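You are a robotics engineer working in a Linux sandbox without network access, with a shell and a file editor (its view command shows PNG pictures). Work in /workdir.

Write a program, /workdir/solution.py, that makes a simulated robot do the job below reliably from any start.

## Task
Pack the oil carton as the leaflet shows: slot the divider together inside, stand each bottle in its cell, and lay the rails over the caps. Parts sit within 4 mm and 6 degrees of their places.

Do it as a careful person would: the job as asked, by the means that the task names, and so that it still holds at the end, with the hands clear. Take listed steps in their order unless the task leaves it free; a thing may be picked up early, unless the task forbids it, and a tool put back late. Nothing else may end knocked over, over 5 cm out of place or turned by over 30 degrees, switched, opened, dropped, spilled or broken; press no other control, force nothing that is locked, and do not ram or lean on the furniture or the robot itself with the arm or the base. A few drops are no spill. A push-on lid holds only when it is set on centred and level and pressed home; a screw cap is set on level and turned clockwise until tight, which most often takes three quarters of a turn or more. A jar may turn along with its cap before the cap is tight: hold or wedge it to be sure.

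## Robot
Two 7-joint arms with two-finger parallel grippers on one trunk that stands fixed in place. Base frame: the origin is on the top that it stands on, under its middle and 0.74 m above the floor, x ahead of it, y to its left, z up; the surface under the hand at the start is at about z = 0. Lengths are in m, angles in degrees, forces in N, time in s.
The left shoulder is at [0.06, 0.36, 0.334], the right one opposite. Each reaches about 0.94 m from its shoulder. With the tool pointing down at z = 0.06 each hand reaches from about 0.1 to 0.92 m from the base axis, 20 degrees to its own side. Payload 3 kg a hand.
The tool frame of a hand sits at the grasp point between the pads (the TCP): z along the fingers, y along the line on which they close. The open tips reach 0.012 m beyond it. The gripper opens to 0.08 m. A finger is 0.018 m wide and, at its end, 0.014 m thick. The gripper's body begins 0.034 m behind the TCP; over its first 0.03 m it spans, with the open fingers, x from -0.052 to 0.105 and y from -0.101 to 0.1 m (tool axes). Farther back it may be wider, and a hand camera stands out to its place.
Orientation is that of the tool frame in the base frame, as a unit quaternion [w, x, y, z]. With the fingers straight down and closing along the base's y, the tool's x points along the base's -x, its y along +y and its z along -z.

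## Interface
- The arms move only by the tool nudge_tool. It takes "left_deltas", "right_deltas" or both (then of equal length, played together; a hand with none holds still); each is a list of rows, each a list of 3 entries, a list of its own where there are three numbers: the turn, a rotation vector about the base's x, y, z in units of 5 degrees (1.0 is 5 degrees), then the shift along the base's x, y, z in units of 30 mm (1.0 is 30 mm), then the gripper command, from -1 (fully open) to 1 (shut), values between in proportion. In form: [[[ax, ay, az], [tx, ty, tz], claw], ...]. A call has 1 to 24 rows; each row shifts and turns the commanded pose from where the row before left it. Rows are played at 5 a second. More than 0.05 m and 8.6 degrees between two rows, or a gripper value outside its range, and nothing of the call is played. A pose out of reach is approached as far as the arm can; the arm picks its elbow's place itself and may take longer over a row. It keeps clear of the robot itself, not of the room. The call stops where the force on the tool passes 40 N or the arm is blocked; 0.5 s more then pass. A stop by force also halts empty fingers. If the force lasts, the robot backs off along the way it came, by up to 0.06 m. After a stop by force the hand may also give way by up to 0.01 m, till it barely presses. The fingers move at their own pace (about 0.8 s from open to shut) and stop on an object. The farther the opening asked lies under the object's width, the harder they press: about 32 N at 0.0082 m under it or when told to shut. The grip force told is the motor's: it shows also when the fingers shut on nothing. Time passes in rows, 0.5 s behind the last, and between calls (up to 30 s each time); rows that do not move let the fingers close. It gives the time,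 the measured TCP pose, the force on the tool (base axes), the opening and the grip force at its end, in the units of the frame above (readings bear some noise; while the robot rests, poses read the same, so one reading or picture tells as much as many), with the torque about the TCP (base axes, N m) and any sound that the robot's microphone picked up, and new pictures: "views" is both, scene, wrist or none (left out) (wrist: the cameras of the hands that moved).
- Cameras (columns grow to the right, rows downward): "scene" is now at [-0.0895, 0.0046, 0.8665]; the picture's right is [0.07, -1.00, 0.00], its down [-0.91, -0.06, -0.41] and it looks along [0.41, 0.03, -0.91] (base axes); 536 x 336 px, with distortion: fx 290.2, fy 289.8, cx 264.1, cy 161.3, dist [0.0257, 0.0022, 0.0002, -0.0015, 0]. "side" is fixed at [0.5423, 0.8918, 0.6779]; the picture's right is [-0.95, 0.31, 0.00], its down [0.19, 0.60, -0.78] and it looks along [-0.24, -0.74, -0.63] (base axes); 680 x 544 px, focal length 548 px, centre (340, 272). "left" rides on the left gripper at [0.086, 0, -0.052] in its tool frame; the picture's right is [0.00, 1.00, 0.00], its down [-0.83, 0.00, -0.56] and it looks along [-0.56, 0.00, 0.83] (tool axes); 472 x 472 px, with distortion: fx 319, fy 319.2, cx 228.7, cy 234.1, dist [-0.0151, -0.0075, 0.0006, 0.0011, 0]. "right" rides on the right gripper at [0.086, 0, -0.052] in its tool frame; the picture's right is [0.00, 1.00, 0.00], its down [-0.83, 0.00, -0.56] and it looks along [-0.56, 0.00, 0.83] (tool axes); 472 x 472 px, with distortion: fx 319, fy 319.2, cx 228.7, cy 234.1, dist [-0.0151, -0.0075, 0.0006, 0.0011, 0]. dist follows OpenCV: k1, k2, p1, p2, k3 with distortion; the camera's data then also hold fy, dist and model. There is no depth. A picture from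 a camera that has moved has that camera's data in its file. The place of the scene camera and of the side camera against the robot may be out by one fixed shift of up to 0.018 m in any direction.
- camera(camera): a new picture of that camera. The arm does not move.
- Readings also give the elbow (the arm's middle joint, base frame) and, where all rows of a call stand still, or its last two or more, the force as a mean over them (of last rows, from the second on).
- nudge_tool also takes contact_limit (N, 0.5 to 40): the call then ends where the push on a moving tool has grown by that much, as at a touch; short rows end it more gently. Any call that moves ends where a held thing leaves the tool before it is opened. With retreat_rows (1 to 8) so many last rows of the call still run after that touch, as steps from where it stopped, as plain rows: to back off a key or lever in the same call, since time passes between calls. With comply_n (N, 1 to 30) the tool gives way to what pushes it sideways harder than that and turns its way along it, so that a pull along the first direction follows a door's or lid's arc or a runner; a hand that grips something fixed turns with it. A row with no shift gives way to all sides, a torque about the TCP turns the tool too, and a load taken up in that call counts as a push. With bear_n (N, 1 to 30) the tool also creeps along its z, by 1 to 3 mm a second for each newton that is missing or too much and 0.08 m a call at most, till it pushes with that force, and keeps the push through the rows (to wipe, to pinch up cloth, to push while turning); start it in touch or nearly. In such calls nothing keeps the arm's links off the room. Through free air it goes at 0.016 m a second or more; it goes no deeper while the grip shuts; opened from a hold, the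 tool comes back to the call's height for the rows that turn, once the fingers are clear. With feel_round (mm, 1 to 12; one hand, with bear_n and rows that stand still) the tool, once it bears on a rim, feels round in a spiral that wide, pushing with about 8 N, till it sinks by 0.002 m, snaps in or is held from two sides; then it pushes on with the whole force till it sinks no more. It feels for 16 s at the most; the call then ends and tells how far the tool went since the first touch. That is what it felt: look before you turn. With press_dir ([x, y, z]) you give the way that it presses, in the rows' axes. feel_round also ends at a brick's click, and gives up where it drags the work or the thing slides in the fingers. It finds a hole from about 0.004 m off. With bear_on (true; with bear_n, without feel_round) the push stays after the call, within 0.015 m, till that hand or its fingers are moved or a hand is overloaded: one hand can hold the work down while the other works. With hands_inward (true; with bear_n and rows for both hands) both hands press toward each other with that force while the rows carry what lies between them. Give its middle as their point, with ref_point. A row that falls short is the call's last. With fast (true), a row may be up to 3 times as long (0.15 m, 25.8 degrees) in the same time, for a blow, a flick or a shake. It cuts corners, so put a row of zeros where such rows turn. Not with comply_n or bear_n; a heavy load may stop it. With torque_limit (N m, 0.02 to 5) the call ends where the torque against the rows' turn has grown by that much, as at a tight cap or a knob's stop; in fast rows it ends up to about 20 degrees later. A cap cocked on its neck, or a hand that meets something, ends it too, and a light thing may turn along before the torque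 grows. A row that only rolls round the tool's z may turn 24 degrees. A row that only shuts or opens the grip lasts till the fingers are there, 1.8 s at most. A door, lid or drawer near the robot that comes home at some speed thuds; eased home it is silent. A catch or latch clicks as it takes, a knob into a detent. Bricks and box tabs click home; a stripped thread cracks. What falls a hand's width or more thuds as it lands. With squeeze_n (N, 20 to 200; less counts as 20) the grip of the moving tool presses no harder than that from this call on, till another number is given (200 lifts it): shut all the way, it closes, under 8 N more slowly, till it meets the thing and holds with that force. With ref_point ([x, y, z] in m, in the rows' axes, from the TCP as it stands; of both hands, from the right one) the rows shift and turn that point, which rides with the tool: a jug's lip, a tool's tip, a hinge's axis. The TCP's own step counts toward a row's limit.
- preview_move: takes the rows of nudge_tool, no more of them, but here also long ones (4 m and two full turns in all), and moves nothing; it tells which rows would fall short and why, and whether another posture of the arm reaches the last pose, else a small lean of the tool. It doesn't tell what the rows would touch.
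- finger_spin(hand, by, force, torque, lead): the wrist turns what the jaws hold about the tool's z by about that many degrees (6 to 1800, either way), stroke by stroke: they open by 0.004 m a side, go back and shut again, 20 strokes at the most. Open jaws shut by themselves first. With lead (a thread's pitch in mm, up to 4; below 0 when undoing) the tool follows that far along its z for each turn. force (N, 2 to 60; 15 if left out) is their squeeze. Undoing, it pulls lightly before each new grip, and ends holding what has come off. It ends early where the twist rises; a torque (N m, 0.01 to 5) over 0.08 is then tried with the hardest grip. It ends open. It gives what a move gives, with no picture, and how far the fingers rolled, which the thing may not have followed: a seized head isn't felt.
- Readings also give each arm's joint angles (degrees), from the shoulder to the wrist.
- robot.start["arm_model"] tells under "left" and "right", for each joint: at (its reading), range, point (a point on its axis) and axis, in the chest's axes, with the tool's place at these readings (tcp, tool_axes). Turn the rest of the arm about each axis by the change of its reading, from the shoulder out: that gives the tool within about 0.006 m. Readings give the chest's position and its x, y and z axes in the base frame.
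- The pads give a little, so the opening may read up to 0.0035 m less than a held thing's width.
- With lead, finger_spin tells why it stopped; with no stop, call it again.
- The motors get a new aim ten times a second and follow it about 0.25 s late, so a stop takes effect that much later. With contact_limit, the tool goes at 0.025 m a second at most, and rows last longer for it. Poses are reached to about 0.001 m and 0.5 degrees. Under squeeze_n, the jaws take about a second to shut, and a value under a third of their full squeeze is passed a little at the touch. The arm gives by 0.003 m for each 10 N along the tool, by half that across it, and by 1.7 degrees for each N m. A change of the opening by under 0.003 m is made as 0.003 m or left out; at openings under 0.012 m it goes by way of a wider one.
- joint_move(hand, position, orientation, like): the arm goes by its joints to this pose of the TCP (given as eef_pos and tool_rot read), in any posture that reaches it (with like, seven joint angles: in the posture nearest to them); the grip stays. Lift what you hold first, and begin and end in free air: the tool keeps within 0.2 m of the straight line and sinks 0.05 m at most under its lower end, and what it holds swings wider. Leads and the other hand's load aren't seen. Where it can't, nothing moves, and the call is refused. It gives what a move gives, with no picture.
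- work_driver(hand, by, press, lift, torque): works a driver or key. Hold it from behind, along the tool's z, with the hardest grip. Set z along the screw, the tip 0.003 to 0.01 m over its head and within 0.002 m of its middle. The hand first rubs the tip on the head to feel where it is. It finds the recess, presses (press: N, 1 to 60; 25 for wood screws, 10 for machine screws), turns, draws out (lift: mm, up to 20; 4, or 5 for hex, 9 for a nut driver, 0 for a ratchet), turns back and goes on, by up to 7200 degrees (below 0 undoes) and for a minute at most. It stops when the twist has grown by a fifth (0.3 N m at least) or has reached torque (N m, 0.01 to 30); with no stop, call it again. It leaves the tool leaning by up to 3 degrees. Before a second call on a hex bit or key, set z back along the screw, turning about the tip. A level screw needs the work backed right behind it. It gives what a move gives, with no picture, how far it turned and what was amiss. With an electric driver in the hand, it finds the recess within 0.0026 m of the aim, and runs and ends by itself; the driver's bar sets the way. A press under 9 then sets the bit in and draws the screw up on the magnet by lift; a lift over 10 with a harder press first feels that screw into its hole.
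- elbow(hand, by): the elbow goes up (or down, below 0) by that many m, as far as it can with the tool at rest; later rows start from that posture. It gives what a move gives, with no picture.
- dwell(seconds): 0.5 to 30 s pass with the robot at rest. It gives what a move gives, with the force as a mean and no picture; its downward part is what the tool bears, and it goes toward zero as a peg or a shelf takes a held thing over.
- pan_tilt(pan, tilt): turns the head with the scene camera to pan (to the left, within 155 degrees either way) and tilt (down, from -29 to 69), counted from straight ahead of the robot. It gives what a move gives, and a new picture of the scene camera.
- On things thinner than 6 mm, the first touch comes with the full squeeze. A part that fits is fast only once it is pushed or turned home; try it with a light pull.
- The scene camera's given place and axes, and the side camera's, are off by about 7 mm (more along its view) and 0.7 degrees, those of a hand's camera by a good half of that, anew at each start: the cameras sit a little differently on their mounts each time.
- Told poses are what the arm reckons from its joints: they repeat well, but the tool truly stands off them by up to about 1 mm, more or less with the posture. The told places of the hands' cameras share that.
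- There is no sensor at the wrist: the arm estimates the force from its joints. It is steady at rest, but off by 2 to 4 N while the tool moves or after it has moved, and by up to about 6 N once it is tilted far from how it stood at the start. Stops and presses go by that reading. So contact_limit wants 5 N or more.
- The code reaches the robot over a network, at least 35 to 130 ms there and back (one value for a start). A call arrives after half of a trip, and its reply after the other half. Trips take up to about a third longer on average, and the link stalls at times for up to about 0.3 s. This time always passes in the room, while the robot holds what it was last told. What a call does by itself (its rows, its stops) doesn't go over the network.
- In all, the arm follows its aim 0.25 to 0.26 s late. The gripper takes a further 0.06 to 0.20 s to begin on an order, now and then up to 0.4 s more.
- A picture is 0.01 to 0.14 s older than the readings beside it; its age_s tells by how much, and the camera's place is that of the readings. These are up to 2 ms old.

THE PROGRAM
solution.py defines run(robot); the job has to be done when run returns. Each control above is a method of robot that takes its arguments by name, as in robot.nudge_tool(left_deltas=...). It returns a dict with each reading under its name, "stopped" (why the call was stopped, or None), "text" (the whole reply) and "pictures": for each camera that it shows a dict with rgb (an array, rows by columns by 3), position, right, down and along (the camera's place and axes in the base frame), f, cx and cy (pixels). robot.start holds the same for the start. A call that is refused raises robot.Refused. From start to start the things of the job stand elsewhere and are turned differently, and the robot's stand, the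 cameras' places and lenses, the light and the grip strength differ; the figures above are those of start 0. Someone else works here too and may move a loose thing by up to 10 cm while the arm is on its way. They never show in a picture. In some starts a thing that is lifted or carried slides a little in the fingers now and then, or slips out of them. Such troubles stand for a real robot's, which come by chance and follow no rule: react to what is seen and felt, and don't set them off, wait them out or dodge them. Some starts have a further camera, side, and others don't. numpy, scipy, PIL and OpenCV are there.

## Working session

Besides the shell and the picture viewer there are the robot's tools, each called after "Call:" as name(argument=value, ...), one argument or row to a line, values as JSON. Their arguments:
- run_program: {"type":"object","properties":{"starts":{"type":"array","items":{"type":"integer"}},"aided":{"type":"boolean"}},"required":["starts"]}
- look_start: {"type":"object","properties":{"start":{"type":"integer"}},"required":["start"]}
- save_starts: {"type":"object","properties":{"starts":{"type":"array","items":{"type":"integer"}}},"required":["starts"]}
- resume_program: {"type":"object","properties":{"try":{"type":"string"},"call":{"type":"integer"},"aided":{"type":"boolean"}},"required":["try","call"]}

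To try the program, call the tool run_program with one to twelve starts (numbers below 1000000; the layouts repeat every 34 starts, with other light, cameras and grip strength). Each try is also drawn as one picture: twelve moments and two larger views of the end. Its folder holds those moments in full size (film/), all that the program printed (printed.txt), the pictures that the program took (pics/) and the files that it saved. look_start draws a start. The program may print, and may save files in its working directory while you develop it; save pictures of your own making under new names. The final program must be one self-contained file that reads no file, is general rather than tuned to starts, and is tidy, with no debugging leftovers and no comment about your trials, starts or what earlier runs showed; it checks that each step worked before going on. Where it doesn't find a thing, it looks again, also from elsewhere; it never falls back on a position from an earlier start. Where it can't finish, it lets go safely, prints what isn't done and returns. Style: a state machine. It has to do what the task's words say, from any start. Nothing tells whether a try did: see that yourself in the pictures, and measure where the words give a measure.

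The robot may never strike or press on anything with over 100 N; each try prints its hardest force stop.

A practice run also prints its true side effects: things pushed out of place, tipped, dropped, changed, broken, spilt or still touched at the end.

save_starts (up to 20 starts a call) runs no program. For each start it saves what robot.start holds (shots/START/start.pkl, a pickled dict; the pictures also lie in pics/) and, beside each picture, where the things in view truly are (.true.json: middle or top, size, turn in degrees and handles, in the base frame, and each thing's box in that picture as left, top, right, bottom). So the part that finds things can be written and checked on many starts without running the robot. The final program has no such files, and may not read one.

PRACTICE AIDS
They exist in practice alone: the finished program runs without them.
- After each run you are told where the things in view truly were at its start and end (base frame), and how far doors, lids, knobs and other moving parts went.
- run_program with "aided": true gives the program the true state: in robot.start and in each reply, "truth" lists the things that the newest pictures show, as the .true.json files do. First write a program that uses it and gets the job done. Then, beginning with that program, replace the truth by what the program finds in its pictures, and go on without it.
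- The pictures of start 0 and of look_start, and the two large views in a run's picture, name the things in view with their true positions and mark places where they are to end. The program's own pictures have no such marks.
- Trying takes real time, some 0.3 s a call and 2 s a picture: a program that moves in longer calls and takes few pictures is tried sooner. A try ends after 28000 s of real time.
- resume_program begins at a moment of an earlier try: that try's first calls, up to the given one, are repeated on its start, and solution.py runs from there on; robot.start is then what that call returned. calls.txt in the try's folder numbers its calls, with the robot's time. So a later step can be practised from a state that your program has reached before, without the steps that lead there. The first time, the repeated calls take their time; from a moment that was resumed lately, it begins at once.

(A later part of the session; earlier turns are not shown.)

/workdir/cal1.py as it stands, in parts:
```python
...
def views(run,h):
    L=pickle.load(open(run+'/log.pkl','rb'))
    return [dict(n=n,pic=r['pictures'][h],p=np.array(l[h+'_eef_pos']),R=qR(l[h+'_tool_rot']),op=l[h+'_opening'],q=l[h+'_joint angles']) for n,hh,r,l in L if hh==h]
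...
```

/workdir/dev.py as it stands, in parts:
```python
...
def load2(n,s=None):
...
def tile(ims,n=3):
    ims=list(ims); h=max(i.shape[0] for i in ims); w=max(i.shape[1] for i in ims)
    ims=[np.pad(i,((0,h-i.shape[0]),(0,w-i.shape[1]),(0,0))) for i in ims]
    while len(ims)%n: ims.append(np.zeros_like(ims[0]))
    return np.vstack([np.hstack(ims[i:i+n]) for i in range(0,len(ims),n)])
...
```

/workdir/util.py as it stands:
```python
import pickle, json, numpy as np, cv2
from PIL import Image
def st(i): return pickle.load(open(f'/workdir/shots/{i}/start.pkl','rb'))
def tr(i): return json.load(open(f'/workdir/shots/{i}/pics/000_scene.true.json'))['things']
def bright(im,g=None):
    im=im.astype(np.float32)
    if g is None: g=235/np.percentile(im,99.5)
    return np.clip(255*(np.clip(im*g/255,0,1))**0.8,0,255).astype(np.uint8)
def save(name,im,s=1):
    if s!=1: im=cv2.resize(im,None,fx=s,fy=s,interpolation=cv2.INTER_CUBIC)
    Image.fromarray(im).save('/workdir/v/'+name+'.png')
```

Call:
run_program(
  starts=[123,124,125,126,127,128,129,130,131,132,133,134],
)

```text
start 123: the program ran to its end; ended at 592 s after 470 calls; force stops 0; side effects: none; picture: runs/013_start123/film.png
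truly, at the start (base frame, m): oil carton middle [0.301, 0.013, 0.038], turned -87.0 degrees; short strip middle [0.377, 0.175, 0.039], turned -169.0 degrees; short strip middle [0.37, 0.209, 0.039], turned -169.0 degrees; short strip middle [0.363, 0.243, 0.039], turned -169.0 degrees; long strip middle [0.357, 0.278, 0.039], turned -169.0 degrees; long strip middle [0.35, 0.312, 0.039], turned -169.0 degrees; blue oil bottle middle [0.129, -0.015, 0.048], turned -160.0 degrees; green oil bottle middle [0.165, -0.091, 0.048], turned 44.0 degrees; green oil bottle middle [0.215, -0.174, 0.048], turned -1.0 degrees; blue oil bottle middle [0.417, -0.416, 0.048], turned -87.0 degrees; orange oil bottle middle [0.299, -0.29, 0.048], turned -139.0 degrees; orange oil bottle middle [0.43, -0.264, 0.048], turned 135.0 degrees; orange oil bottle middle [0.538, -0.311, 0.048], turned -53.0 degrees; orange oil bottle middle [0.373, -0.182, 0.048], turned -34.0 degrees; blue oil bottle middle [0.127, -0.256, 0.048], turned -165.0 degrees; green oil bottle middle [0.472, -0.09, 0.048], turned -107.0 degrees
truly, at the end (base frame, m): oil carton middle [0.3, 0.014, 0.038], turned -88.0 degrees; short strip middle [0.302, -0.034, 0.037], turned -178.0 degrees; short strip middle [0.298, 0.063, 0.037], turned -178.0 degrees; short strip middle [0.3, 0.014, 0.037], turned -178.0 degrees; long strip middle [0.324, 0.015, 0.037], turned 92.0 degrees; long strip middle [0.275, 0.013, 0.037], turned 92.0 degrees; blue oil bottle middle [0.346, 0.092, 0.054], turned 112.0 degrees; green oil bottle middle [0.348, 0.041, 0.054], turned 68.0 degrees; green oil bottle middle [0.249, 0.037, 0.054], turned -14.0 degrees; blue oil bottle middle [0.254, -0.059, 0.054], turned -39.0 degrees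; orange oil bottle middle [0.296, 0.088, 0.054], turned 163.0 degrees; orange oil bottle middle [0.299, 0.04, 0.054], turned 152.0 degrees; orange oil bottle middle [0.303, -0.06, 0.054], turned 10.0 degrees; orange oil bottle middle [0.3, -0.009, 0.054], turned -31.0 degrees; blue oil bottle middle [0.248, 0.086, 0.054], turned 122.0 degrees; green oil bottle middle [0.35, -0.008, 0.054], turned -105.0 degrees
The carton is packed.

start 124: the program ran to its end; ended at 532 s after 456 calls; force stops 0; side effects: none; picture: runs/013_start124/film.png
truly, at the start (base frame, m): oil carton middle [0.325, 0.014, 0.038], turned -84.0 degrees; short strip middle [0.332, 0.174, 0.039], turned -170.0 degrees; short strip middle [0.326, 0.209, 0.039], turned -170.0 degrees; short strip middle [0.32, 0.243, 0.039], turned -170.0 degrees; long strip middle [0.314, 0.278, 0.039], turned -170.0 degrees; long strip middle [0.309, 0.312, 0.039], turned -170.0 degrees; blue oil bottle middle [0.151, 0.004, 0.048], turned 10.0 degrees; green oil bottle middle [0.532, -0.346, 0.048], turned -29.0 degrees; green oil bottle middle [0.46, 0.07, 0.048], turned -100.0 degrees; blue oil bottle middle [0.209, -0.161, 0.048], turned -127.0 degrees; orange oil bottle middle [0.376, -0.481, 0.048], turned 148.0 degrees; orange oil bottle middle [0.359, -0.141, 0.048], turned -96.0 degrees; orange oil bottle middle [0.268, -0.263, 0.048], turned -138.0 degrees; orange oil bottle middle [0.615, -0.135, 0.048], turned 28.0 degrees; blue oil bottle middle [0.475, -0.131, 0.048], turned 172.0 degrees; green oil bottle middle [0.16, -0.076, 0.048], turned -126.0 degrees
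truly, at the end (base frame, m): oil carton middle [0.323, 0.016, 0.038], turned -84.0 degrees; short strip middle [0.324, 0.015, 0.037], turned -174.0 degrees; short strip middle [0.329, -0.033, 0.037], turned -173.0 degrees; short strip middle [0.318, 0.065, 0.037], turned -174.0 degrees; long strip middle [0.348, 0.018, 0.037], turned 96.0 degrees; long strip middle [0.299, 0.013, 0.037], turned 96.0 degrees; blue oil bottle middle [0.266, 0.083, 0.054], turned 46.0 degrees; green oil bottle middle [0.278, -0.015, 0.054], turned 7.0 degrees; green oil bottle middle [0.375, -0.003, 0.054], turned -94.0 degrees; blue oil bottle middle [0.365, 0.093, 0.054], turned -121.0 degrees; orange oil bottle middle [0.326, -0.009, 0.054], turned -146.0 degrees; orange oil bottle middle [0.331, -0.059, 0.054], turned -45.0 degrees; orange oil bottle middle [0.321, 0.041, 0.054], turned -162.0 degrees; orange oil bottle middle [0.315, 0.091, 0.054], turned -147.0 degrees; blue oil bottle middle [0.282, -0.063, 0.054], turned 178.0 degrees; green oil bottle middle [0.271, 0.034, 0.054], turned -165.0 degrees
The carton is packed.

start 125: the program ran to its end; ended at 675 s after 460 calls; force stops 0; side effects: none; picture: runs/013_start125/film.png
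truly, at the start (base frame, m): oil carton middle [0.304, 0.022, 0.038], turned -87.0 degrees; short strip middle [0.341, 0.184, 0.039], turned 169.0 degrees; short strip middle [0.348, 0.218, 0.039], turned 169.0 degrees; short strip middle [0.354, 0.252, 0.039], turned 169.0 degrees; long strip middle [0.361, 0.287, 0.039], turned 169.0 degrees; long strip middle [0.368, 0.321, 0.039], turned 169.0 degrees; blue oil bottle middle [0.452, 0.107, 0.048], turned 14.0 degrees; green oil bottle middle [0.18, 0.084, 0.048], turned 92.0 degrees; green oil bottle middle [0.073, -0.169, 0.048], turned -77.0 degrees; blue oil bottle middle [0.137, -0.074, 0.048], turned 82.0 degrees; orange oil bottle middle [0.208, -0.276, 0.048], turned 17.0 degrees; orange oil bottle middle [0.34, -0.16, 0.048], turned 134.0 degrees; orange oil bottle middle [0.433, -0.126, 0.048], turned 61.0 degrees; orange oil bottle middle [0.308, -0.272, 0.048], turned -78.0 degrees; blue oil bottle middle [0.404, -0.278, 0.048], turned 102.0 degrees; green oil bottle middle [0.65, -0.246, 0.048], turned 31.0 degrees
truly, at the end (base frame, m): oil carton middle [0.302, 0.024, 0.038], turned -86.0 degrees; short strip middle [0.299, 0.073, 0.037], turned -176.0 degrees; short strip middle [0.302, 0.024, 0.037], turned -177.0 degrees; short strip middle [0.305, -0.026, 0.037], turned -176.0 degrees; long strip middle [0.326, 0.025, 0.037], turned 94.0 degrees; long strip middle [0.278, 0.022, 0.037], turned 94.0 degrees; blue oil bottle middle [0.357, -0.047, 0.054], turned -163.0 degrees; green oil bottle middle [0.253, -0.004, 0.054], turned 96.0 degrees; green oil bottle middle [0.35, 0.051, 0.054], turned -134.0 degrees; blue oil bottle middle [0.248, 0.094, 0.054], turned 85.0 degrees; orange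 oil bottle middle [0.208, -0.276, 0.048], turned 17.0 degrees; orange oil bottle middle [0.34, -0.16, 0.048], turned 134.0 degrees; orange oil bottle middle [0.425, -0.3, 0.048], turned 62.0 degrees; orange oil bottle middle [0.308, -0.272, 0.048], turned -78.0 degrees; blue oil bottle middle [0.257, -0.053, 0.054], turned 136.0 degrees; green oil bottle middle [0.65, -0.246, 0.048], turned 31.0 degrees
Not packed: green, orange, orange, orange, orange, rail, rail, rail

start 126: the program ran to its end; ended at 601 s after 479 calls; force stops 0; side effects: none; picture: runs/013_start126/film.png
truly, at the start (base frame, m): oil carton middle [0.323, -0.049, 0.038], turned -93.0 degrees; short strip middle [0.312, 0.141, 0.039], turned -153.0 degrees; short strip middle [0.296, 0.172, 0.039], turned -153.0 degrees; short strip middle [0.28, 0.204, 0.039], turned -153.0 degrees; long strip middle [0.264, 0.235, 0.039], turned -153.0 degrees; long strip middle [0.249, 0.266, 0.039], turned -153.0 degrees; blue oil bottle middle [0.321, -0.203, 0.048], turned -27.0 degrees; green oil bottle middle [0.463, 0.06, 0.048], turned -146.0 degrees; green oil bottle middle [0.423, -0.338, 0.048], turned 175.0 degrees; blue oil bottle middle [0.188, 0.054, 0.048], turned 6.0 degrees; orange oil bottle middle [0.411, -0.213, 0.048], turned -47.0 degrees; orange oil bottle middle [0.25, -0.281, 0.048], turned 36.0 degrees; orange oil bottle middle [0.521, -0.395, 0.048], turned -100.0 degrees; orange oil bottle middle [0.069, -0.23, 0.048], turned 101.0 degrees; blue oil bottle middle [0.445, -0.144, 0.048], turned 8.0 degrees; green oil bottle middle [0.557, -0.31, 0.048], turned -152.0 degrees
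truly, at the end (base frame, m): oil carton middle [0.321, -0.049, 0.038], turned -92.0 degrees; short strip middle [0.322, -0.049, 0.037], turned 177.0 degrees; short strip middle [0.319, -0.098, 0.037], turned 178.0 degrees; short strip middle [0.324, 0.0, 0.037], turned 177.0 degrees; long strip middle [0.346, -0.05, 0.037], turned -93.0 degrees; long strip middle [0.297, -0.048, 0.037], turned -93.0 degrees; blue oil bottle middle [0.373, 0.022, 0.054], turned -59.0 degrees; green oil bottle middle [0.37, -0.027, 0.054], turned -149.0 degrees; green oil bottle middle [0.369, -0.076, 0.054], turned -172.0 degrees; blue oil bottle middle [0.276, 0.025, 0.054], turned 33.0 degrees; orange oil bottle middle [0.32, -0.073, 0.054], turned -34.0 degrees; orange oil bottle middle [0.323, -0.025, 0.054], turned 34.0 degrees; orange oil bottle middle [0.318, -0.123, 0.054], turned -28.0 degrees; orange oil bottle middle [0.324, 0.025, 0.054], turned 113.0 degrees; blue oil bottle middle [0.367, -0.125, 0.054], turned 96.0 degrees; green oil bottle middle [0.271, -0.072, 0.054], turned -124.0 degrees
The carton is packed.

start 127: the program ran to its end; ended at 843 s after 630 calls; force stops 0; side effects: none; picture: runs/013_start127/film.png
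truly, at the start (base frame, m): oil carton middle [0.314, 0.07, 0.038], turned -90.0 degrees; short strip middle [0.315, 0.213, 0.039], turned -180.0 degrees; short strip middle [0.315, 0.248, 0.039], turned -180.0 degrees; short strip middle [0.315, 0.283, 0.039], turned -180.0 degrees; long strip middle [0.315, 0.318, 0.039], turned -180.0 degrees; long strip middle [0.315, 0.353, 0.039], turned -180.0 degrees; blue oil bottle middle [0.15, -0.275, 0.048], turned 66.0 degrees; green oil bottle middle [0.19, 0.178, 0.048], turned -13.0 degrees; green oil bottle middle [0.433, 0.172, 0.048], turned 7.0 degrees; blue oil bottle middle [0.198, 0.077, 0.048], turned 2.0 degrees; orange oil bottle middle [0.211, -0.106, 0.048], turned 44.0 degrees; orange oil bottle middle [0.465, -0.362, 0.048], turned 175.0 degrees; orange oil bottle middle [0.352, -0.367, 0.048], turned -38.0 degrees; orange oil bottle middle [0.294, -0.181, 0.048], turned 57.0 degrees; blue oil bottle middle [0.586, -0.193, 0.048], turned -84.0 degrees; green oil bottle middle [0.464, 0.004, 0.048], turned 116.0 degrees
truly, at the end (base frame, m): oil carton middle [0.313, 0.07, 0.038], turned -90.0 degrees; short strip middle [0.313, 0.07, 0.037], turned 180.0 degrees; short strip middle [0.313, 0.021, 0.037], turned -180.0 degrees; short strip middle [0.314, 0.118, 0.037], turned 180.0 degrees; long strip middle [0.338, 0.07, 0.037], turned -90.0 degrees; long strip middle [0.289, 0.07, 0.037], turned 90.0 degrees; blue oil bottle middle [0.264, 0.144, 0.054], turned -24.0 degrees; green oil bottle middle [0.264, 0.094, 0.054], turned -12.0 degrees; green oil bottle middle [0.362, 0.095, 0.054], turned 7.0 degrees; blue oil bottle middle [0.263, -0.004, 0.054], turned 17.0 degrees; orange oil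 bottle middle [0.313, 0.047, 0.054], turned 59.0 degrees; orange oil bottle middle [0.312, -0.004, 0.054], turned -79.0 degrees; orange oil bottle middle [0.313, 0.145, 0.054], turned -98.0 degrees; orange oil bottle middle [0.313, 0.094, 0.054], turned 42.0 degrees; blue oil bottle middle [0.362, 0.144, 0.054], turned -54.0 degrees; green oil bottle middle [0.264, 0.044, 0.054], turned 145.0 degrees
Not packed: rail, rail

start 128: the program ran to its end; ended at 720 s after 525 calls; force stops 0; side effects: none; picture: runs/013_start128/film.png
truly, at the start (base frame, m): oil carton middle [0.299, 0.069, 0.038], turned -95.0 degrees; short strip middle [0.318, 0.223, 0.039], turned 179.0 degrees; short strip middle [0.319, 0.258, 0.039], turned 179.0 degrees; short strip middle [0.32, 0.293, 0.039], turned 179.0 degrees; long strip middle [0.321, 0.328, 0.039], turned 179.0 degrees; long strip middle [0.321, 0.363, 0.039], turned 179.0 degrees; blue oil bottle middle [0.153, 0.157, 0.048], turned 9.0 degrees; green oil bottle middle [0.282, -0.226, 0.048], turned -76.0 degrees; green oil bottle middle [0.444, 0.065, 0.048], turned -130.0 degrees; blue oil bottle middle [0.163, -0.118, 0.048], turned -179.0 degrees; orange oil bottle middle [0.109, -0.199, 0.048], turned 49.0 degrees; orange oil bottle middle [0.132, -0.018, 0.048], turned -130.0 degrees; orange oil bottle middle [0.565, -0.254, 0.048], turned -13.0 degrees; orange oil bottle middle [0.239, -0.112, 0.048], turned 20.0 degrees; blue oil bottle middle [0.332, -0.085, 0.048], turned 83.0 degrees; green oil bottle middle [0.48, -0.258, 0.048], turned -2.0 degrees
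truly, at the end (base frame, m): oil carton middle [0.296, 0.07, 0.038], turned -95.0 degrees; short strip middle [0.295, 0.07, 0.037], turned 175.0 degrees; short strip middle [0.291, 0.021, 0.037], turned 175.0 degrees; short strip middle [0.3, 0.118, 0.037], turned 175.0 degrees; long strip middle [0.32, 0.068, 0.037], turned 85.0 degrees; long strip middle [0.271, 0.072, 0.037], turned -95.0 degrees; blue oil bottle middle [0.253, 0.148, 0.054], turned -12.0 degrees; green oil bottle middle [0.248, 0.099, 0.054], turned -96.0 degrees; green oil bottle middle [0.347, 0.089, 0.054], turned -121.0 degrees; blue oil bottle middle [0.35, 0.14, 0.054], turned -154.0 degrees; orange oil bottle middle [0.299, 0.147, 0.054], turned 47.0 degrees; orange oil bottle middle [0.298, 0.094, 0.054], turned -135.0 degrees; orange oil bottle middle [0.291, -0.002, 0.054], turned 42.0 degrees; orange oil bottle middle [0.293, 0.044, 0.054], turned 30.0 degrees; blue oil bottle middle [0.241, 0.001, 0.054], turned 63.0 degrees; green oil bottle middle [0.244, 0.05, 0.054], turned 39.0 degrees
Not packed: orange, rail, rail, rail

start 129: the program ran to its end; ended at 595 s after 471 calls; force stops 0; side effects: none; picture: runs/013_start129/film.png
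truly, at the start (base frame, m): oil carton middle [0.234, 0.134, 0.038], turned -73.0 degrees; short strip middle [0.291, 0.335, 0.039], turned 178.0 degrees; short strip middle [0.292, 0.37, 0.039], turned 178.0 degrees; short strip middle [0.294, 0.405, 0.039], turned 178.0 degrees; long strip middle [0.295, 0.44, 0.039], turned 178.0 degrees; long strip middle [0.296, 0.475, 0.039], turned 178.0 degrees; blue oil bottle middle [0.076, -0.11, 0.048], turned -2.0 degrees; green oil bottle middle [0.207, -0.07, 0.048], turned 136.0 degrees; green oil bottle middle [0.032, 0.108, 0.048], turned 98.0 degrees; blue oil bottle middle [0.491, -0.13, 0.048], turned 180.0 degrees; orange oil bottle middle [0.485, -0.219, 0.048], turned -52.0 degrees; orange oil bottle middle [0.188, -0.268, 0.048], turned -48.0 degrees; orange oil bottle middle [0.287, -0.271, 0.048], turned -135.0 degrees; orange oil bottle middle [0.366, -0.143, 0.048], turned -100.0 degrees; blue oil bottle middle [0.41, 0.267, 0.048], turned -68.0 degrees; green oil bottle middle [0.319, -0.039, 0.048], turned -167.0 degrees
truly, at the end (base frame, m): oil carton middle [0.234, 0.134, 0.038], turned -73.0 degrees; short strip middle [0.234, 0.135, 0.037], turned -164.0 degrees; short strip middle [0.248, 0.088, 0.037], turned -163.0 degrees; short strip middle [0.22, 0.181, 0.037], turned -163.0 degrees; long strip middle [0.211, 0.128, 0.037], turned 107.0 degrees; long strip middle [0.258, 0.141, 0.037], turned 107.0 degrees; blue oil bottle middle [0.166, 0.191, 0.054], turned -75.0 degrees; green oil bottle middle [0.273, 0.173, 0.054], turned 108.0 degrees; green oil bottle middle [0.179, 0.145, 0.054], turned 100.0 degrees; blue oil bottle middle [0.26, 0.218, 0.054], turned -74.0 degrees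; orange oil bottle middle [0.255, 0.065, 0.054], turned 10.0 degrees; orange oil bottle middle [0.213, 0.205, 0.054], turned -76.0 degrees; orange oil bottle middle [0.227, 0.158, 0.054], turned -133.0 degrees; orange oil bottle middle [0.241, 0.11, 0.054], turned -83.0 degrees; blue oil bottle middle [0.208, 0.05, 0.054], turned -51.0 degrees; green oil bottle middle [0.194, 0.098, 0.054], turned -165.0 degrees
The carton is packed.

start 130: the program ran to its end; ended at 717 s after 476 calls; force stops 0; side effects: none; picture: runs/013_start130/film.png
truly, at the start (base frame, m): oil carton middle [0.308, -0.181, 0.038], turned -92.0 degrees; short strip middle [0.287, -0.024, 0.039], turned 180.0 degrees; short strip middle [0.287, 0.011, 0.039], turned 180.0 degrees; short strip middle [0.287, 0.046, 0.039], turned 180.0 degrees; long strip middle [0.287, 0.081, 0.039], turned 180.0 degrees; long strip middle [0.287, 0.116, 0.039], turned 180.0 degrees; blue oil bottle middle [0.443, -0.173, 0.048], turned -174.0 degrees; green oil bottle middle [0.224, -0.35, 0.048], turned 43.0 degrees; green oil bottle middle [0.391, -0.448, 0.048], turned -39.0 degrees; blue oil bottle middle [0.426, -0.253, 0.048], turned 89.0 degrees; orange oil bottle middle [0.156, -0.49, 0.048], turned -135.0 degrees; orange oil bottle middle [0.235, -0.466, 0.048], turned -148.0 degrees; orange oil bottle middle [0.566, -0.423, 0.048], turned 105.0 degrees; orange oil bottle middle [0.543, -0.592, 0.048], turned -142.0 degrees; blue oil bottle middle [0.402, -0.355, 0.048], turned 56.0 degrees; green oil bottle middle [0.432, -0.018, 0.048], turned -158.0 degrees
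truly, at the end (base frame, m): oil carton middle [0.306, -0.181, 0.038], turned -92.0 degrees; short strip middle [0.307, -0.181, 0.037], turned 178.0 degrees; short strip middle [0.305, -0.229, 0.037], turned 178.0 degrees; short strip middle [0.308, -0.131, 0.037], turned 178.0 degrees; long strip middle [0.331, -0.181, 0.037], turned 88.0 degrees; long strip middle [0.282, -0.18, 0.037], turned 88.0 degrees; blue oil bottle middle [0.255, -0.253, 0.054], turned 169.0 degrees; green oil bottle middle [0.356, -0.158, 0.054], turned 12.0 degrees; green oil bottle middle [0.355, -0.206, 0.054], turned -41.0 degrees; blue oil bottle middle [0.353, -0.256, 0.054], turned 132.0 degrees; orange oil bottle middle [0.156, -0.49, 0.048], turned -135.0 degrees; orange oil bottle middle [0.235, -0.466, 0.048], turned -148.0 degrees; orange oil bottle middle [0.566, -0.423, 0.048], turned 105.0 degrees; orange oil bottle middle [0.543, -0.592, 0.048], turned -142.0 degrees; blue oil bottle middle [0.358, -0.111, 0.054], turned -5.0 degrees; green oil bottle middle [0.256, -0.204, 0.054], turned -160.0 degrees
Not packed: green, orange, orange, orange, orange, rail, rail, rail

start 131: the program ran to its end; ended at 667 s after 526 calls; force stops 0; side effects: none; picture: runs/013_start131/film.png
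truly, at the start (base frame, m): oil carton middle [0.264, 0.17, 0.038], turned -90.0 degrees; short strip middle [0.282, 0.327, 0.039], turned -164.0 degrees; short strip middle [0.273, 0.36, 0.039], turned -164.0 degrees; short strip middle [0.263, 0.394, 0.039], turned -164.0 degrees; long strip middle [0.253, 0.428, 0.039], turned -164.0 degrees; long strip middle [0.243, 0.461, 0.039], turned -164.0 degrees; blue oil bottle middle [0.232, -0.025, 0.048], turned 33.0 degrees; green oil bottle middle [0.012, 0.103, 0.048], turned -76.0 degrees; green oil bottle middle [0.147, -0.033, 0.048], turned -165.0 degrees; blue oil bottle middle [0.409, 0.048, 0.048], turned 78.0 degrees; orange oil bottle middle [0.084, -0.185, 0.048], turned 47.0 degrees; orange oil bottle middle [0.403, -0.036, 0.048], turned 171.0 degrees; orange oil bottle middle [0.553, -0.17, 0.048], turned -137.0 degrees; orange oil bottle middle [0.474, -0.152, 0.048], turned 55.0 degrees; blue oil bottle middle [0.288, -0.111, 0.048], turned 164.0 degrees; green oil bottle middle [0.397, 0.171, 0.048], turned 26.0 degrees
truly, at the end (base frame, m): oil carton middle [0.263, 0.17, 0.038], turned -90.0 degrees; short strip middle [0.263, 0.171, 0.037], turned -180.0 degrees; short strip middle [0.263, 0.122, 0.037], turned -180.0 degrees; short strip middle [0.262, 0.219, 0.037], turned 180.0 degrees; long strip middle [0.238, 0.171, 0.037], turned 90.0 degrees; long strip middle [0.287, 0.171, 0.037], turned 90.0 degrees; blue oil bottle middle [0.311, 0.244, 0.054], turned -58.0 degrees; green oil bottle middle [0.213, 0.196, 0.054], turned -90.0 degrees; green oil bottle middle [0.311, 0.194, 0.054], turned -121.0 degrees; blue oil bottle middle [0.311, 0.097, 0.054], turned 154.0 degrees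; orange oil bottle middle [0.262, 0.243, 0.054], turned -43.0 degrees; orange oil bottle middle [0.264, 0.145, 0.054], turned 172.0 degrees; orange oil bottle middle [0.263, 0.196, 0.054], turned -107.0 degrees; orange oil bottle middle [0.262, 0.096, 0.054], turned 130.0 degrees; blue oil bottle middle [0.213, 0.097, 0.054], turned 179.0 degrees; green oil bottle middle [0.311, 0.145, 0.054], turned 41.0 degrees
The carton is packed.

start 132: the program ran to its end; ended at 691 s after 527 calls; force stops 0; side effects: none; picture: runs/013_start132/film.png
truly, at the start (base frame, m): oil carton middle [0.314, -0.18, 0.038], turned -90.0 degrees; short strip middle [0.382, -0.023, 0.039], turned -179.0 degrees; short strip middle [0.382, 0.012, 0.039], turned -179.0 degrees; short strip middle [0.381, 0.047, 0.039], turned -179.0 degrees; long strip middle [0.381, 0.082, 0.039], turned -179.0 degrees; long strip middle [0.38, 0.117, 0.039], turned -179.0 degrees; blue oil bottle middle [0.24, -0.005, 0.048], turned -135.0 degrees; green oil bottle middle [0.189, -0.458, 0.048], turned 25.0 degrees; green oil bottle middle [0.174, -0.165, 0.048], turned -58.0 degrees; blue oil bottle middle [0.285, -0.368, 0.048], turned 51.0 degrees; orange oil bottle middle [0.082, -0.47, 0.048], turned 61.0 degrees; orange oil bottle middle [0.191, -0.347, 0.048], turned 165.0 degrees; orange oil bottle middle [0.399, -0.428, 0.048], turned 73.0 degrees; orange oil bottle middle [0.58, -0.483, 0.048], turned -157.0 degrees; blue oil bottle middle [0.434, -0.182, 0.048], turned -77.0 degrees; green oil bottle middle [0.363, -0.495, 0.048], turned -6.0 degrees
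truly, at the end (base frame, m): oil carton middle [0.312, -0.179, 0.038], turned -90.0 degrees; short strip middle [0.312, -0.179, 0.037], turned -180.0 degrees; short strip middle [0.313, -0.13, 0.037], turned 180.0 degrees; short strip middle [0.313, -0.228, 0.037], turned -180.0 degrees; long strip middle [0.288, -0.179, 0.037], turned 90.0 degrees; long strip middle [0.337, -0.179, 0.037], turned 90.0 degrees; blue oil bottle middle [0.263, -0.252, 0.054], turned 166.0 degrees; green oil bottle middle [0.262, -0.153, 0.054], turned 55.0 degrees; green oil bottle middle [0.361, -0.155, 0.054], turned -57.0 degrees; blue oil bottle middle [0.361, -0.105, 0.054], turned 22.0 degrees; orange oil bottle middle [0.312, -0.154, 0.054], turned 134.0 degrees; orange oil bottle middle [0.312, -0.251, 0.054], turned 133.0 degrees; orange oil bottle middle [0.312, -0.203, 0.054], turned -157.0 degrees; blue oil bottle middle [0.362, -0.251, 0.054], turned -47.0 degrees; green oil bottle middle [0.264, -0.203, 0.054], turned 39.0 degrees; green oil bottle middle [0.363, -0.202, 0.054], turned -87.0 degrees
The carton is packed.

start 133: the program ran to its end; ended at 562 s after 467 calls; force stops 0; side effects: none; picture: runs/013_start133/film.png
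truly, at the start (base frame, m): oil carton middle [0.314, 0.02, 0.038], turned -90.0 degrees; short strip middle [0.291, 0.177, 0.039], turned -167.0 degrees; short strip middle [0.283, 0.211, 0.039], turned -167.0 degrees; short strip middle [0.275, 0.245, 0.039], turned -167.0 degrees; long strip middle [0.268, 0.279, 0.039], turned -167.0 degrees; long strip middle [0.26, 0.313, 0.039], turned -167.0 degrees; blue oil bottle middle [0.169, -0.002, 0.048], turned 122.0 degrees; green oil bottle middle [0.299, -0.131, 0.048], turned 46.0 degrees; green oil bottle middle [0.143, -0.138, 0.048], turned -121.0 degrees; blue oil bottle middle [0.479, -0.186, 0.048], turned 150.0 degrees; orange oil bottle middle [0.494, -0.456, 0.048], turned -85.0 degrees; orange oil bottle middle [0.462, -0.086, 0.048], turned -168.0 degrees; orange oil bottle middle [0.585, -0.256, 0.048], turned -121.0 degrees; orange oil bottle middle [0.255, -0.202, 0.048], turned -80.0 degrees; blue oil bottle middle [0.434, 0.03, 0.048], turned 51.0 degrees; green oil bottle middle [0.129, -0.258, 0.048], turned 167.0 degrees
truly, at the end (base frame, m): oil carton middle [0.313, 0.022, 0.038], turned -90.0 degrees; short strip middle [0.312, 0.022, 0.037], turned -180.0 degrees; short strip middle [0.314, -0.027, 0.037], turned -180.0 degrees; short strip middle [0.313, 0.07, 0.037], turned 180.0 degrees; long strip middle [0.337, 0.022, 0.037], turned 90.0 degrees; long strip middle [0.288, 0.022, 0.037], turned 90.0 degrees; blue oil bottle middle [0.263, 0.096, 0.054], turned 137.0 degrees; green oil bottle middle [0.362, -0.003, 0.054], turned 91.0 degrees; green oil bottle middle [0.265, -0.003, 0.054], turned -45.0 degrees; blue oil bottle middle [0.363, -0.051, 0.054], turned -136.0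 degrees; orange oil bottle middle [0.314, -0.002, 0.054], turned -55.0 degrees; orange oil bottle middle [0.314, -0.051, 0.054], turned -123.0 degrees; orange oil bottle middle [0.313, 0.047, 0.054], turned -106.0 degrees; orange oil bottle middle [0.312, 0.095, 0.054], turned -50.0 degrees; blue oil bottle middle [0.362, 0.095, 0.054], turned -129.0 degrees; green oil bottle middle [0.264, 0.047, 0.054], turned 77.0 degrees
The carton is packed.

start 134: the program ran to its end; ended at 588 s after 460 calls; force stops 0; side effects: none; picture: runs/013_start134/film.png
truly, at the start (base frame, m): oil carton middle [0.245, 0.054, 0.038], turned -1.0 degrees; short strip middle [0.344, 0.183, 0.039], turned -178.0 degrees; short strip middle [0.342, 0.218, 0.039], turned -178.0 degrees; short strip middle [0.341, 0.253, 0.039], turned -178.0 degrees; long strip middle [0.339, 0.288, 0.039], turned -178.0 degrees; long strip middle [0.338, 0.323, 0.039], turned -178.0 degrees; blue oil bottle middle [0.057, -0.084, 0.048], turned 59.0 degrees; green oil bottle middle [0.405, -0.174, 0.048], turned 165.0 degrees; green oil bottle middle [0.447, -0.098, 0.048], turned -78.0 degrees; blue oil bottle middle [0.26, -0.151, 0.048], turned 152.0 degrees; orange oil bottle middle [0.358, -0.259, 0.048], turned -7.0 degrees; orange oil bottle middle [0.454, 0.014, 0.048], turned 163.0 degrees; orange oil bottle middle [0.484, -0.213, 0.048], turned -90.0 degrees; orange oil bottle middle [0.208, -0.065, 0.048], turned 177.0 degrees; blue oil bottle middle [0.152, -0.277, 0.048], turned 28.0 degrees; green oil bottle middle [0.459, 0.112, 0.048], turned 13.0 degrees
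truly, at the end (base frame, m): oil carton middle [0.244, 0.055, 0.038], turned 0.0 degrees; short strip middle [0.244, 0.055, 0.037], turned 90.0 degrees; short strip middle [0.195, 0.055, 0.037], turned 90.0 degrees; short strip middle [0.292, 0.054, 0.037], turned 90.0 degrees; long strip middle [0.243, 0.03, 0.037], turned 180.0 degrees; long strip middle [0.244, 0.079, 0.037], turned 180.0 degrees; blue oil bottle middle [0.317, 0.005, 0.054], turned 88.0 degrees; green oil bottle middle [0.219, 0.005, 0.054], turned -121.0 degrees; green oil bottle middle [0.219, 0.103, 0.054], turned -34.0 degrees; blue oil bottle middle [0.169, 0.104, 0.054], turned 137.0 degrees; orange oil bottle middle [0.268, 0.054, 0.054], turned 23.0 degrees; orange oil bottle middle [0.219, 0.054, 0.054], turned 177.0 degrees; orange oil bottle middle [0.17, 0.055, 0.054], turned -76.0 degrees; orange oil bottle middle [0.316, 0.056, 0.054], turned 132.0 degrees; blue oil bottle middle [0.315, 0.104, 0.054], turned -17.0 degrees; green oil bottle middle [0.268, 0.103, 0.054], turned -32.0 degrees
The carton is packed.
```

```bash
cd /workdir && python ev.py 13 | cut -c1-900
```

```text
123 v9:survey:bbbbgggglloooorrrsss v37:stop(short touch) v38:held:short[0.95, -0.27, -1.5, 0.23] v74:stop(green nudge_tool {'stopped': 'stopped in row 4 (right hand): the held thing left the tool; the commanded pose i) v74:LOST green [164.4 -90.9 166.5] 0.0 v76:SURVEY v117:held:rail[0.67, 0.0, 0.0, 0.0]

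124 v9:survey:bbbbgggglloooorrrsss v37:stop(short touch) v111:held:rail[0.61, 0.0, 0.0, 0.0] v116:stop(rail touch) v117:held:rail[1.0, 0.34, -2.01, -0.51]

125 v9:survey:bbbbgggglloooorrrsss v52:stop(blue joint_move {'stopped': 'stopped (right hand): the held thing left the tool; the commanded pose is now the) v52:LOST blue [422.5 54.9 205.9] 0.0 v54:SURVEY v63:stop(blue nudge_tool {'stopped': 'stopped in row 4 (left hand): the held thing left the tool; the commanded pose is) v63:LOST blue [442.5 48.6 172.9] 0.0 v65:SURVEY v98:aside:orange v102:NO PLAN green 1 v102:SURVEY v108:NO PLAN green 1 v108:SURVEY v114:NO PLAN green 1 v114:SURVEY v120:NO PLAN green 1 v120:SURVEY v126:NO PLAN green 1 v126:SURVEY v132:NO PLAN green 1 v132:SURVEY v138:NO PLAN green 1 v138:SURVEY v144:NO PLAN green 1 v144:SURVEY v150:NO PLAN green 1 v150:SURVEY

126 v9:survey:bbbbgggglloooorrrrsss v104:held:rail[0.65, 0.0, 0.0, 0.0] v110:held:rail[0.67, 0.0, 0.0, 0.0] v111:held:rail[0.56, 0.0, 0.0, 0.0] v113:sight:rail[0.17, 0.12, 1.05] v113:SURVEY v119:aside:rail v127:held:rail[0.67, 0.0, 0.0, 0.0]

127 v9:survey:bbbbgggglloooorrrrrsss v59:aside:blue v128:held:rail[0.6, 0.0, 0.0, 0.0] v129:sight:rail[0.59, 0.36, -0.01] v130:sight:rail[0.17, 3.6, -2.23] v130:SURVEY v143:BADLY SEATED rail v143:NO PLAN rail 1 v143:SURVEY v149:NO PLAN rail 1 v149:SURVEY v155:NO PLAN rail 1 v155:SURVEY v161:NO PLAN rail 1 v161:SURVEY v167:NO PLAN rail 1 v167:SURVEY v173:NO PLAN rail 1 v173:SURVEY v179:NO PLAN rail 1 v179:SURVEY v185:NO PLAN rail 1 v185:SURVEY v191:NO PLAN rail 1 v191:SURVEY

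128 v9:survey:bbbbgggglloooorrrsss v80:stop(green touch) v99:stop(orange nudge_tool {'stopped': 'stopped in row 4 (right hand): the held thing left the tool; the commanded pose i) v99:LOST orange [ 110. -198.2 167.4] 0.0 v101:SURVEY v111:held:orange[1.0, -3.33, -2.37, 2.46] v112:BADLY SEATED orange v115:stop(orange nudge_tool {'stopped': 'stopped in row 4 (right hand): the held thing left the tool; the commanded pose i) v115:LOST orange [303.2 145.5 180.2] 0.0 v117:SURVEY v123:NO PLAN orange 0 v123:SURVEY v129:NO PLAN orange 0 v129:SURVEY v135:NO PLAN orange 0 v135:SURVEY v141:NO PLAN orange 0 v141:SURVEY v147:NO PLAN orange 0 v147:SURVEY v153:NO PLAN orange 0 v153:SURVEY v159:NO PLAN orange 0 v159:SURVEY

129 v9:survey:bbbbgggglloooorrrsss v96:aside:orange v100:held:orange[1.0, 1.95, 0.52, -1.39]

130 v10:survey:bbbbgggglloooorrrrrsss v77:stop(green touch) v77:SURVEY v85:stop(green touch) v85:SURVEY v92:sight:green[0.37, 1.61, 0.05] v92:SURVEY v100:stop(green touch) v100:SURVEY v108:stop(green touch) v108:SURVEY v116:stop(green touch) v116:SURVEY v124:stop(green touch) v124:SURVEY v131:sight:green[0.19, -0.1, 0.11] v131:SURVEY v139:stop(green touch) v139:SURVEY

131 v9:survey:bbbbgggglloooorrrsss v42:stop(blue nudge_tool {'stopped': 'stopped in row 4 (left hand): the held thing left the tool; the commanded pose is) v42:LOST blue [409.5 46.6 166.9] 0.0 v44:SURVEY v107:aside:orange v129:aside:rail v133:held:rail[1.0, -5.5, -15.08, 16.55] v134:held:rail[0.93, -6.11, -14.74, 16.58] v138:held:rail[0.89, -0.3, -2.25, 1.87] v139:held:rail[1.0, -0.18, -1.3, 1.48]

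132 v10:survey:bbbbgggglloooorrrrsss v65:stop(green nudge_tool {'stopped': 'stopped in row 5 (right hand): the held thing left the tool; the commanded pose i) v65:LOST green [ 417.3 -346.9 185. ] 0.0 v67:SURVEY v103:aside:orange v107:stop(orange nudge_tool {'stopped': 'stopped in row 4 (right hand): the arm was blocked (hand on something outside); t) v107:PUT_BACK v117:held:orange[0.79, 3.3, 0.8, -1.9] v117:stop(orange touch) v131:aside:rail v133:sight:rail[0.0, 0.0, 0.0] v133:SURVEY

133 v9:survey:bbbbgggglloooorrrsss v25:stop(short touch) v77:aside:green v111:held:rail[0.64, 0.0, 0.0, 0.0]

134 v9:survey:bbbbgggglloooorrrsss v25:stop(short touch) v26:held:short[0.95, -1.54, 0.37, 1.41] v60:held:blue[0.77, 1.55, 0.48, -0.97] v106:sight:blue[0.56, -2.22, 0.76] v110:held:rail[0.59, 0.0, 0.0, 0.0]
```

```bash
cd /workdir && export OMP_NUM_THREADS=1 && cat > show.py <<'E'
# python show.py RUN START views... -> v/a.png, and the log lines of that range
from dev import *
r,s,*I=map(int,sys.argv[1:]); V,D=load2(r,s); ims=[]
for i in I:
    im=bright(V[i].raw).copy(); cv2.putText(im,str(i),(5,20),0,0.7,(255,255,0),2); ims.append(cv2.resize(im,(400,400),interpolation=cv2.INTER_AREA))
save('a',tile(ims,3 if len(ims)!=4 else 2))
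E
cat > lg.sh <<'E'
#!/bin/bash
# lg.sh RUN START V0 V1
awk -v a=$3 -v b=$4 '{v=substr($2,2)+0; if(v>=a&&v<=b) print}' runs/$(printf %03d $1)_start$2/out.txt | cut -c1-${5:-200}
E
chmod +x lg.sh; ./lg.sh 13 130 75 93 260; python show.py 13 130 76 77 84 85 92 99
```

```text
#285 v75 carton True [ 0.19 -0.1  -0.05] 0.93 [ 0.19 -0.11 -0.05] 0.93 [0.11 0.13 0.11]
#285 v75 sight green 0.98 [-0.24  0.52  0.  ] [0. 0. 0.]
#285 v75 -- CHOOSE
#285 v75 plan green right 10.7 hold 5 [ 188.64 -267.71] [ 32. -27.   8. 167.  -1.  85.  -6.] slot
#288 v76 sight green 1.0 [-0.59  0.16  0.  ] [0. 0. 0.]
#290 v77 sight green 0.85 [-0.02 -0.29  0.  ] [0. 0. 0.]
#292 v77 NOTE nudge_tool {'stopped': "stopped in row 4 (right hand): the force on the tool changed by as much as was asked; the commanded pose now lies on the row's line, as far along as the tool got", 'stopped in row 4 (right hand)': "the force on the to
#292 v77 grip [ 2.38 -0.24 -2.  ] 0.0426
#295 v77 -- SURVEY
#308 v83 find_carton (array([ 306.46, -180.65,   88.04]), np.float64(0.91))
#308 v83 -- LOCATE
#308 v83 survey [ 306.46 -180.65   88.04] [287.   45.7  -0. ] [ 0.52 -0.16] 0.756 goooorrrrr
#308 v83 -- CHOOSE
#308 v83 plan green right 13.0 hold 5 [ 188.28 -267.71] [ 32. -27.   8. 167.  -1.  85.  -6.] slot
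#312 v84 sight green 0.92 [-0.2  -0.35  0.  ] [0. 0. 0.]
#314 v85 sight green 0.8 [0.06 0.19 0.  ] [0. 0. 0.]
#316 v85 NOTE nudge_tool {'stopped': "stopped in row 4 (right hand): the force on the tool changed by as much as was asked; the commanded pose now lies on the row's line, as far along as the tool got", 'stopped in row 4 (right hand)': "the force on the to
#316 v85 grip [ 2.96 -0.98 -3.69] 0.0422
#319 v85 -- SURVEY
#332 v91 find_carton (array([ 306.26, -181.05,   88.02]), np.float64(0.91))
#332 v91 -- LOCATE
#332 v91 survey [ 306.26 -181.05   88.02] [287.   45.7  -0. ] [ 0.52 -0.16] 0.756 ggoooorrrrr
#332 v91 -- CHOOSE
#332 v91 plan green left 3.8 hold 0 [267.97 848.66] [-50.  11. -15. 123.  -4.  54. -33.] slot
#335 v92 sight green 0.37 [1.61 0.05 0.  ] [0. 0. 0.]
#336 v92 -- SURVEY
```

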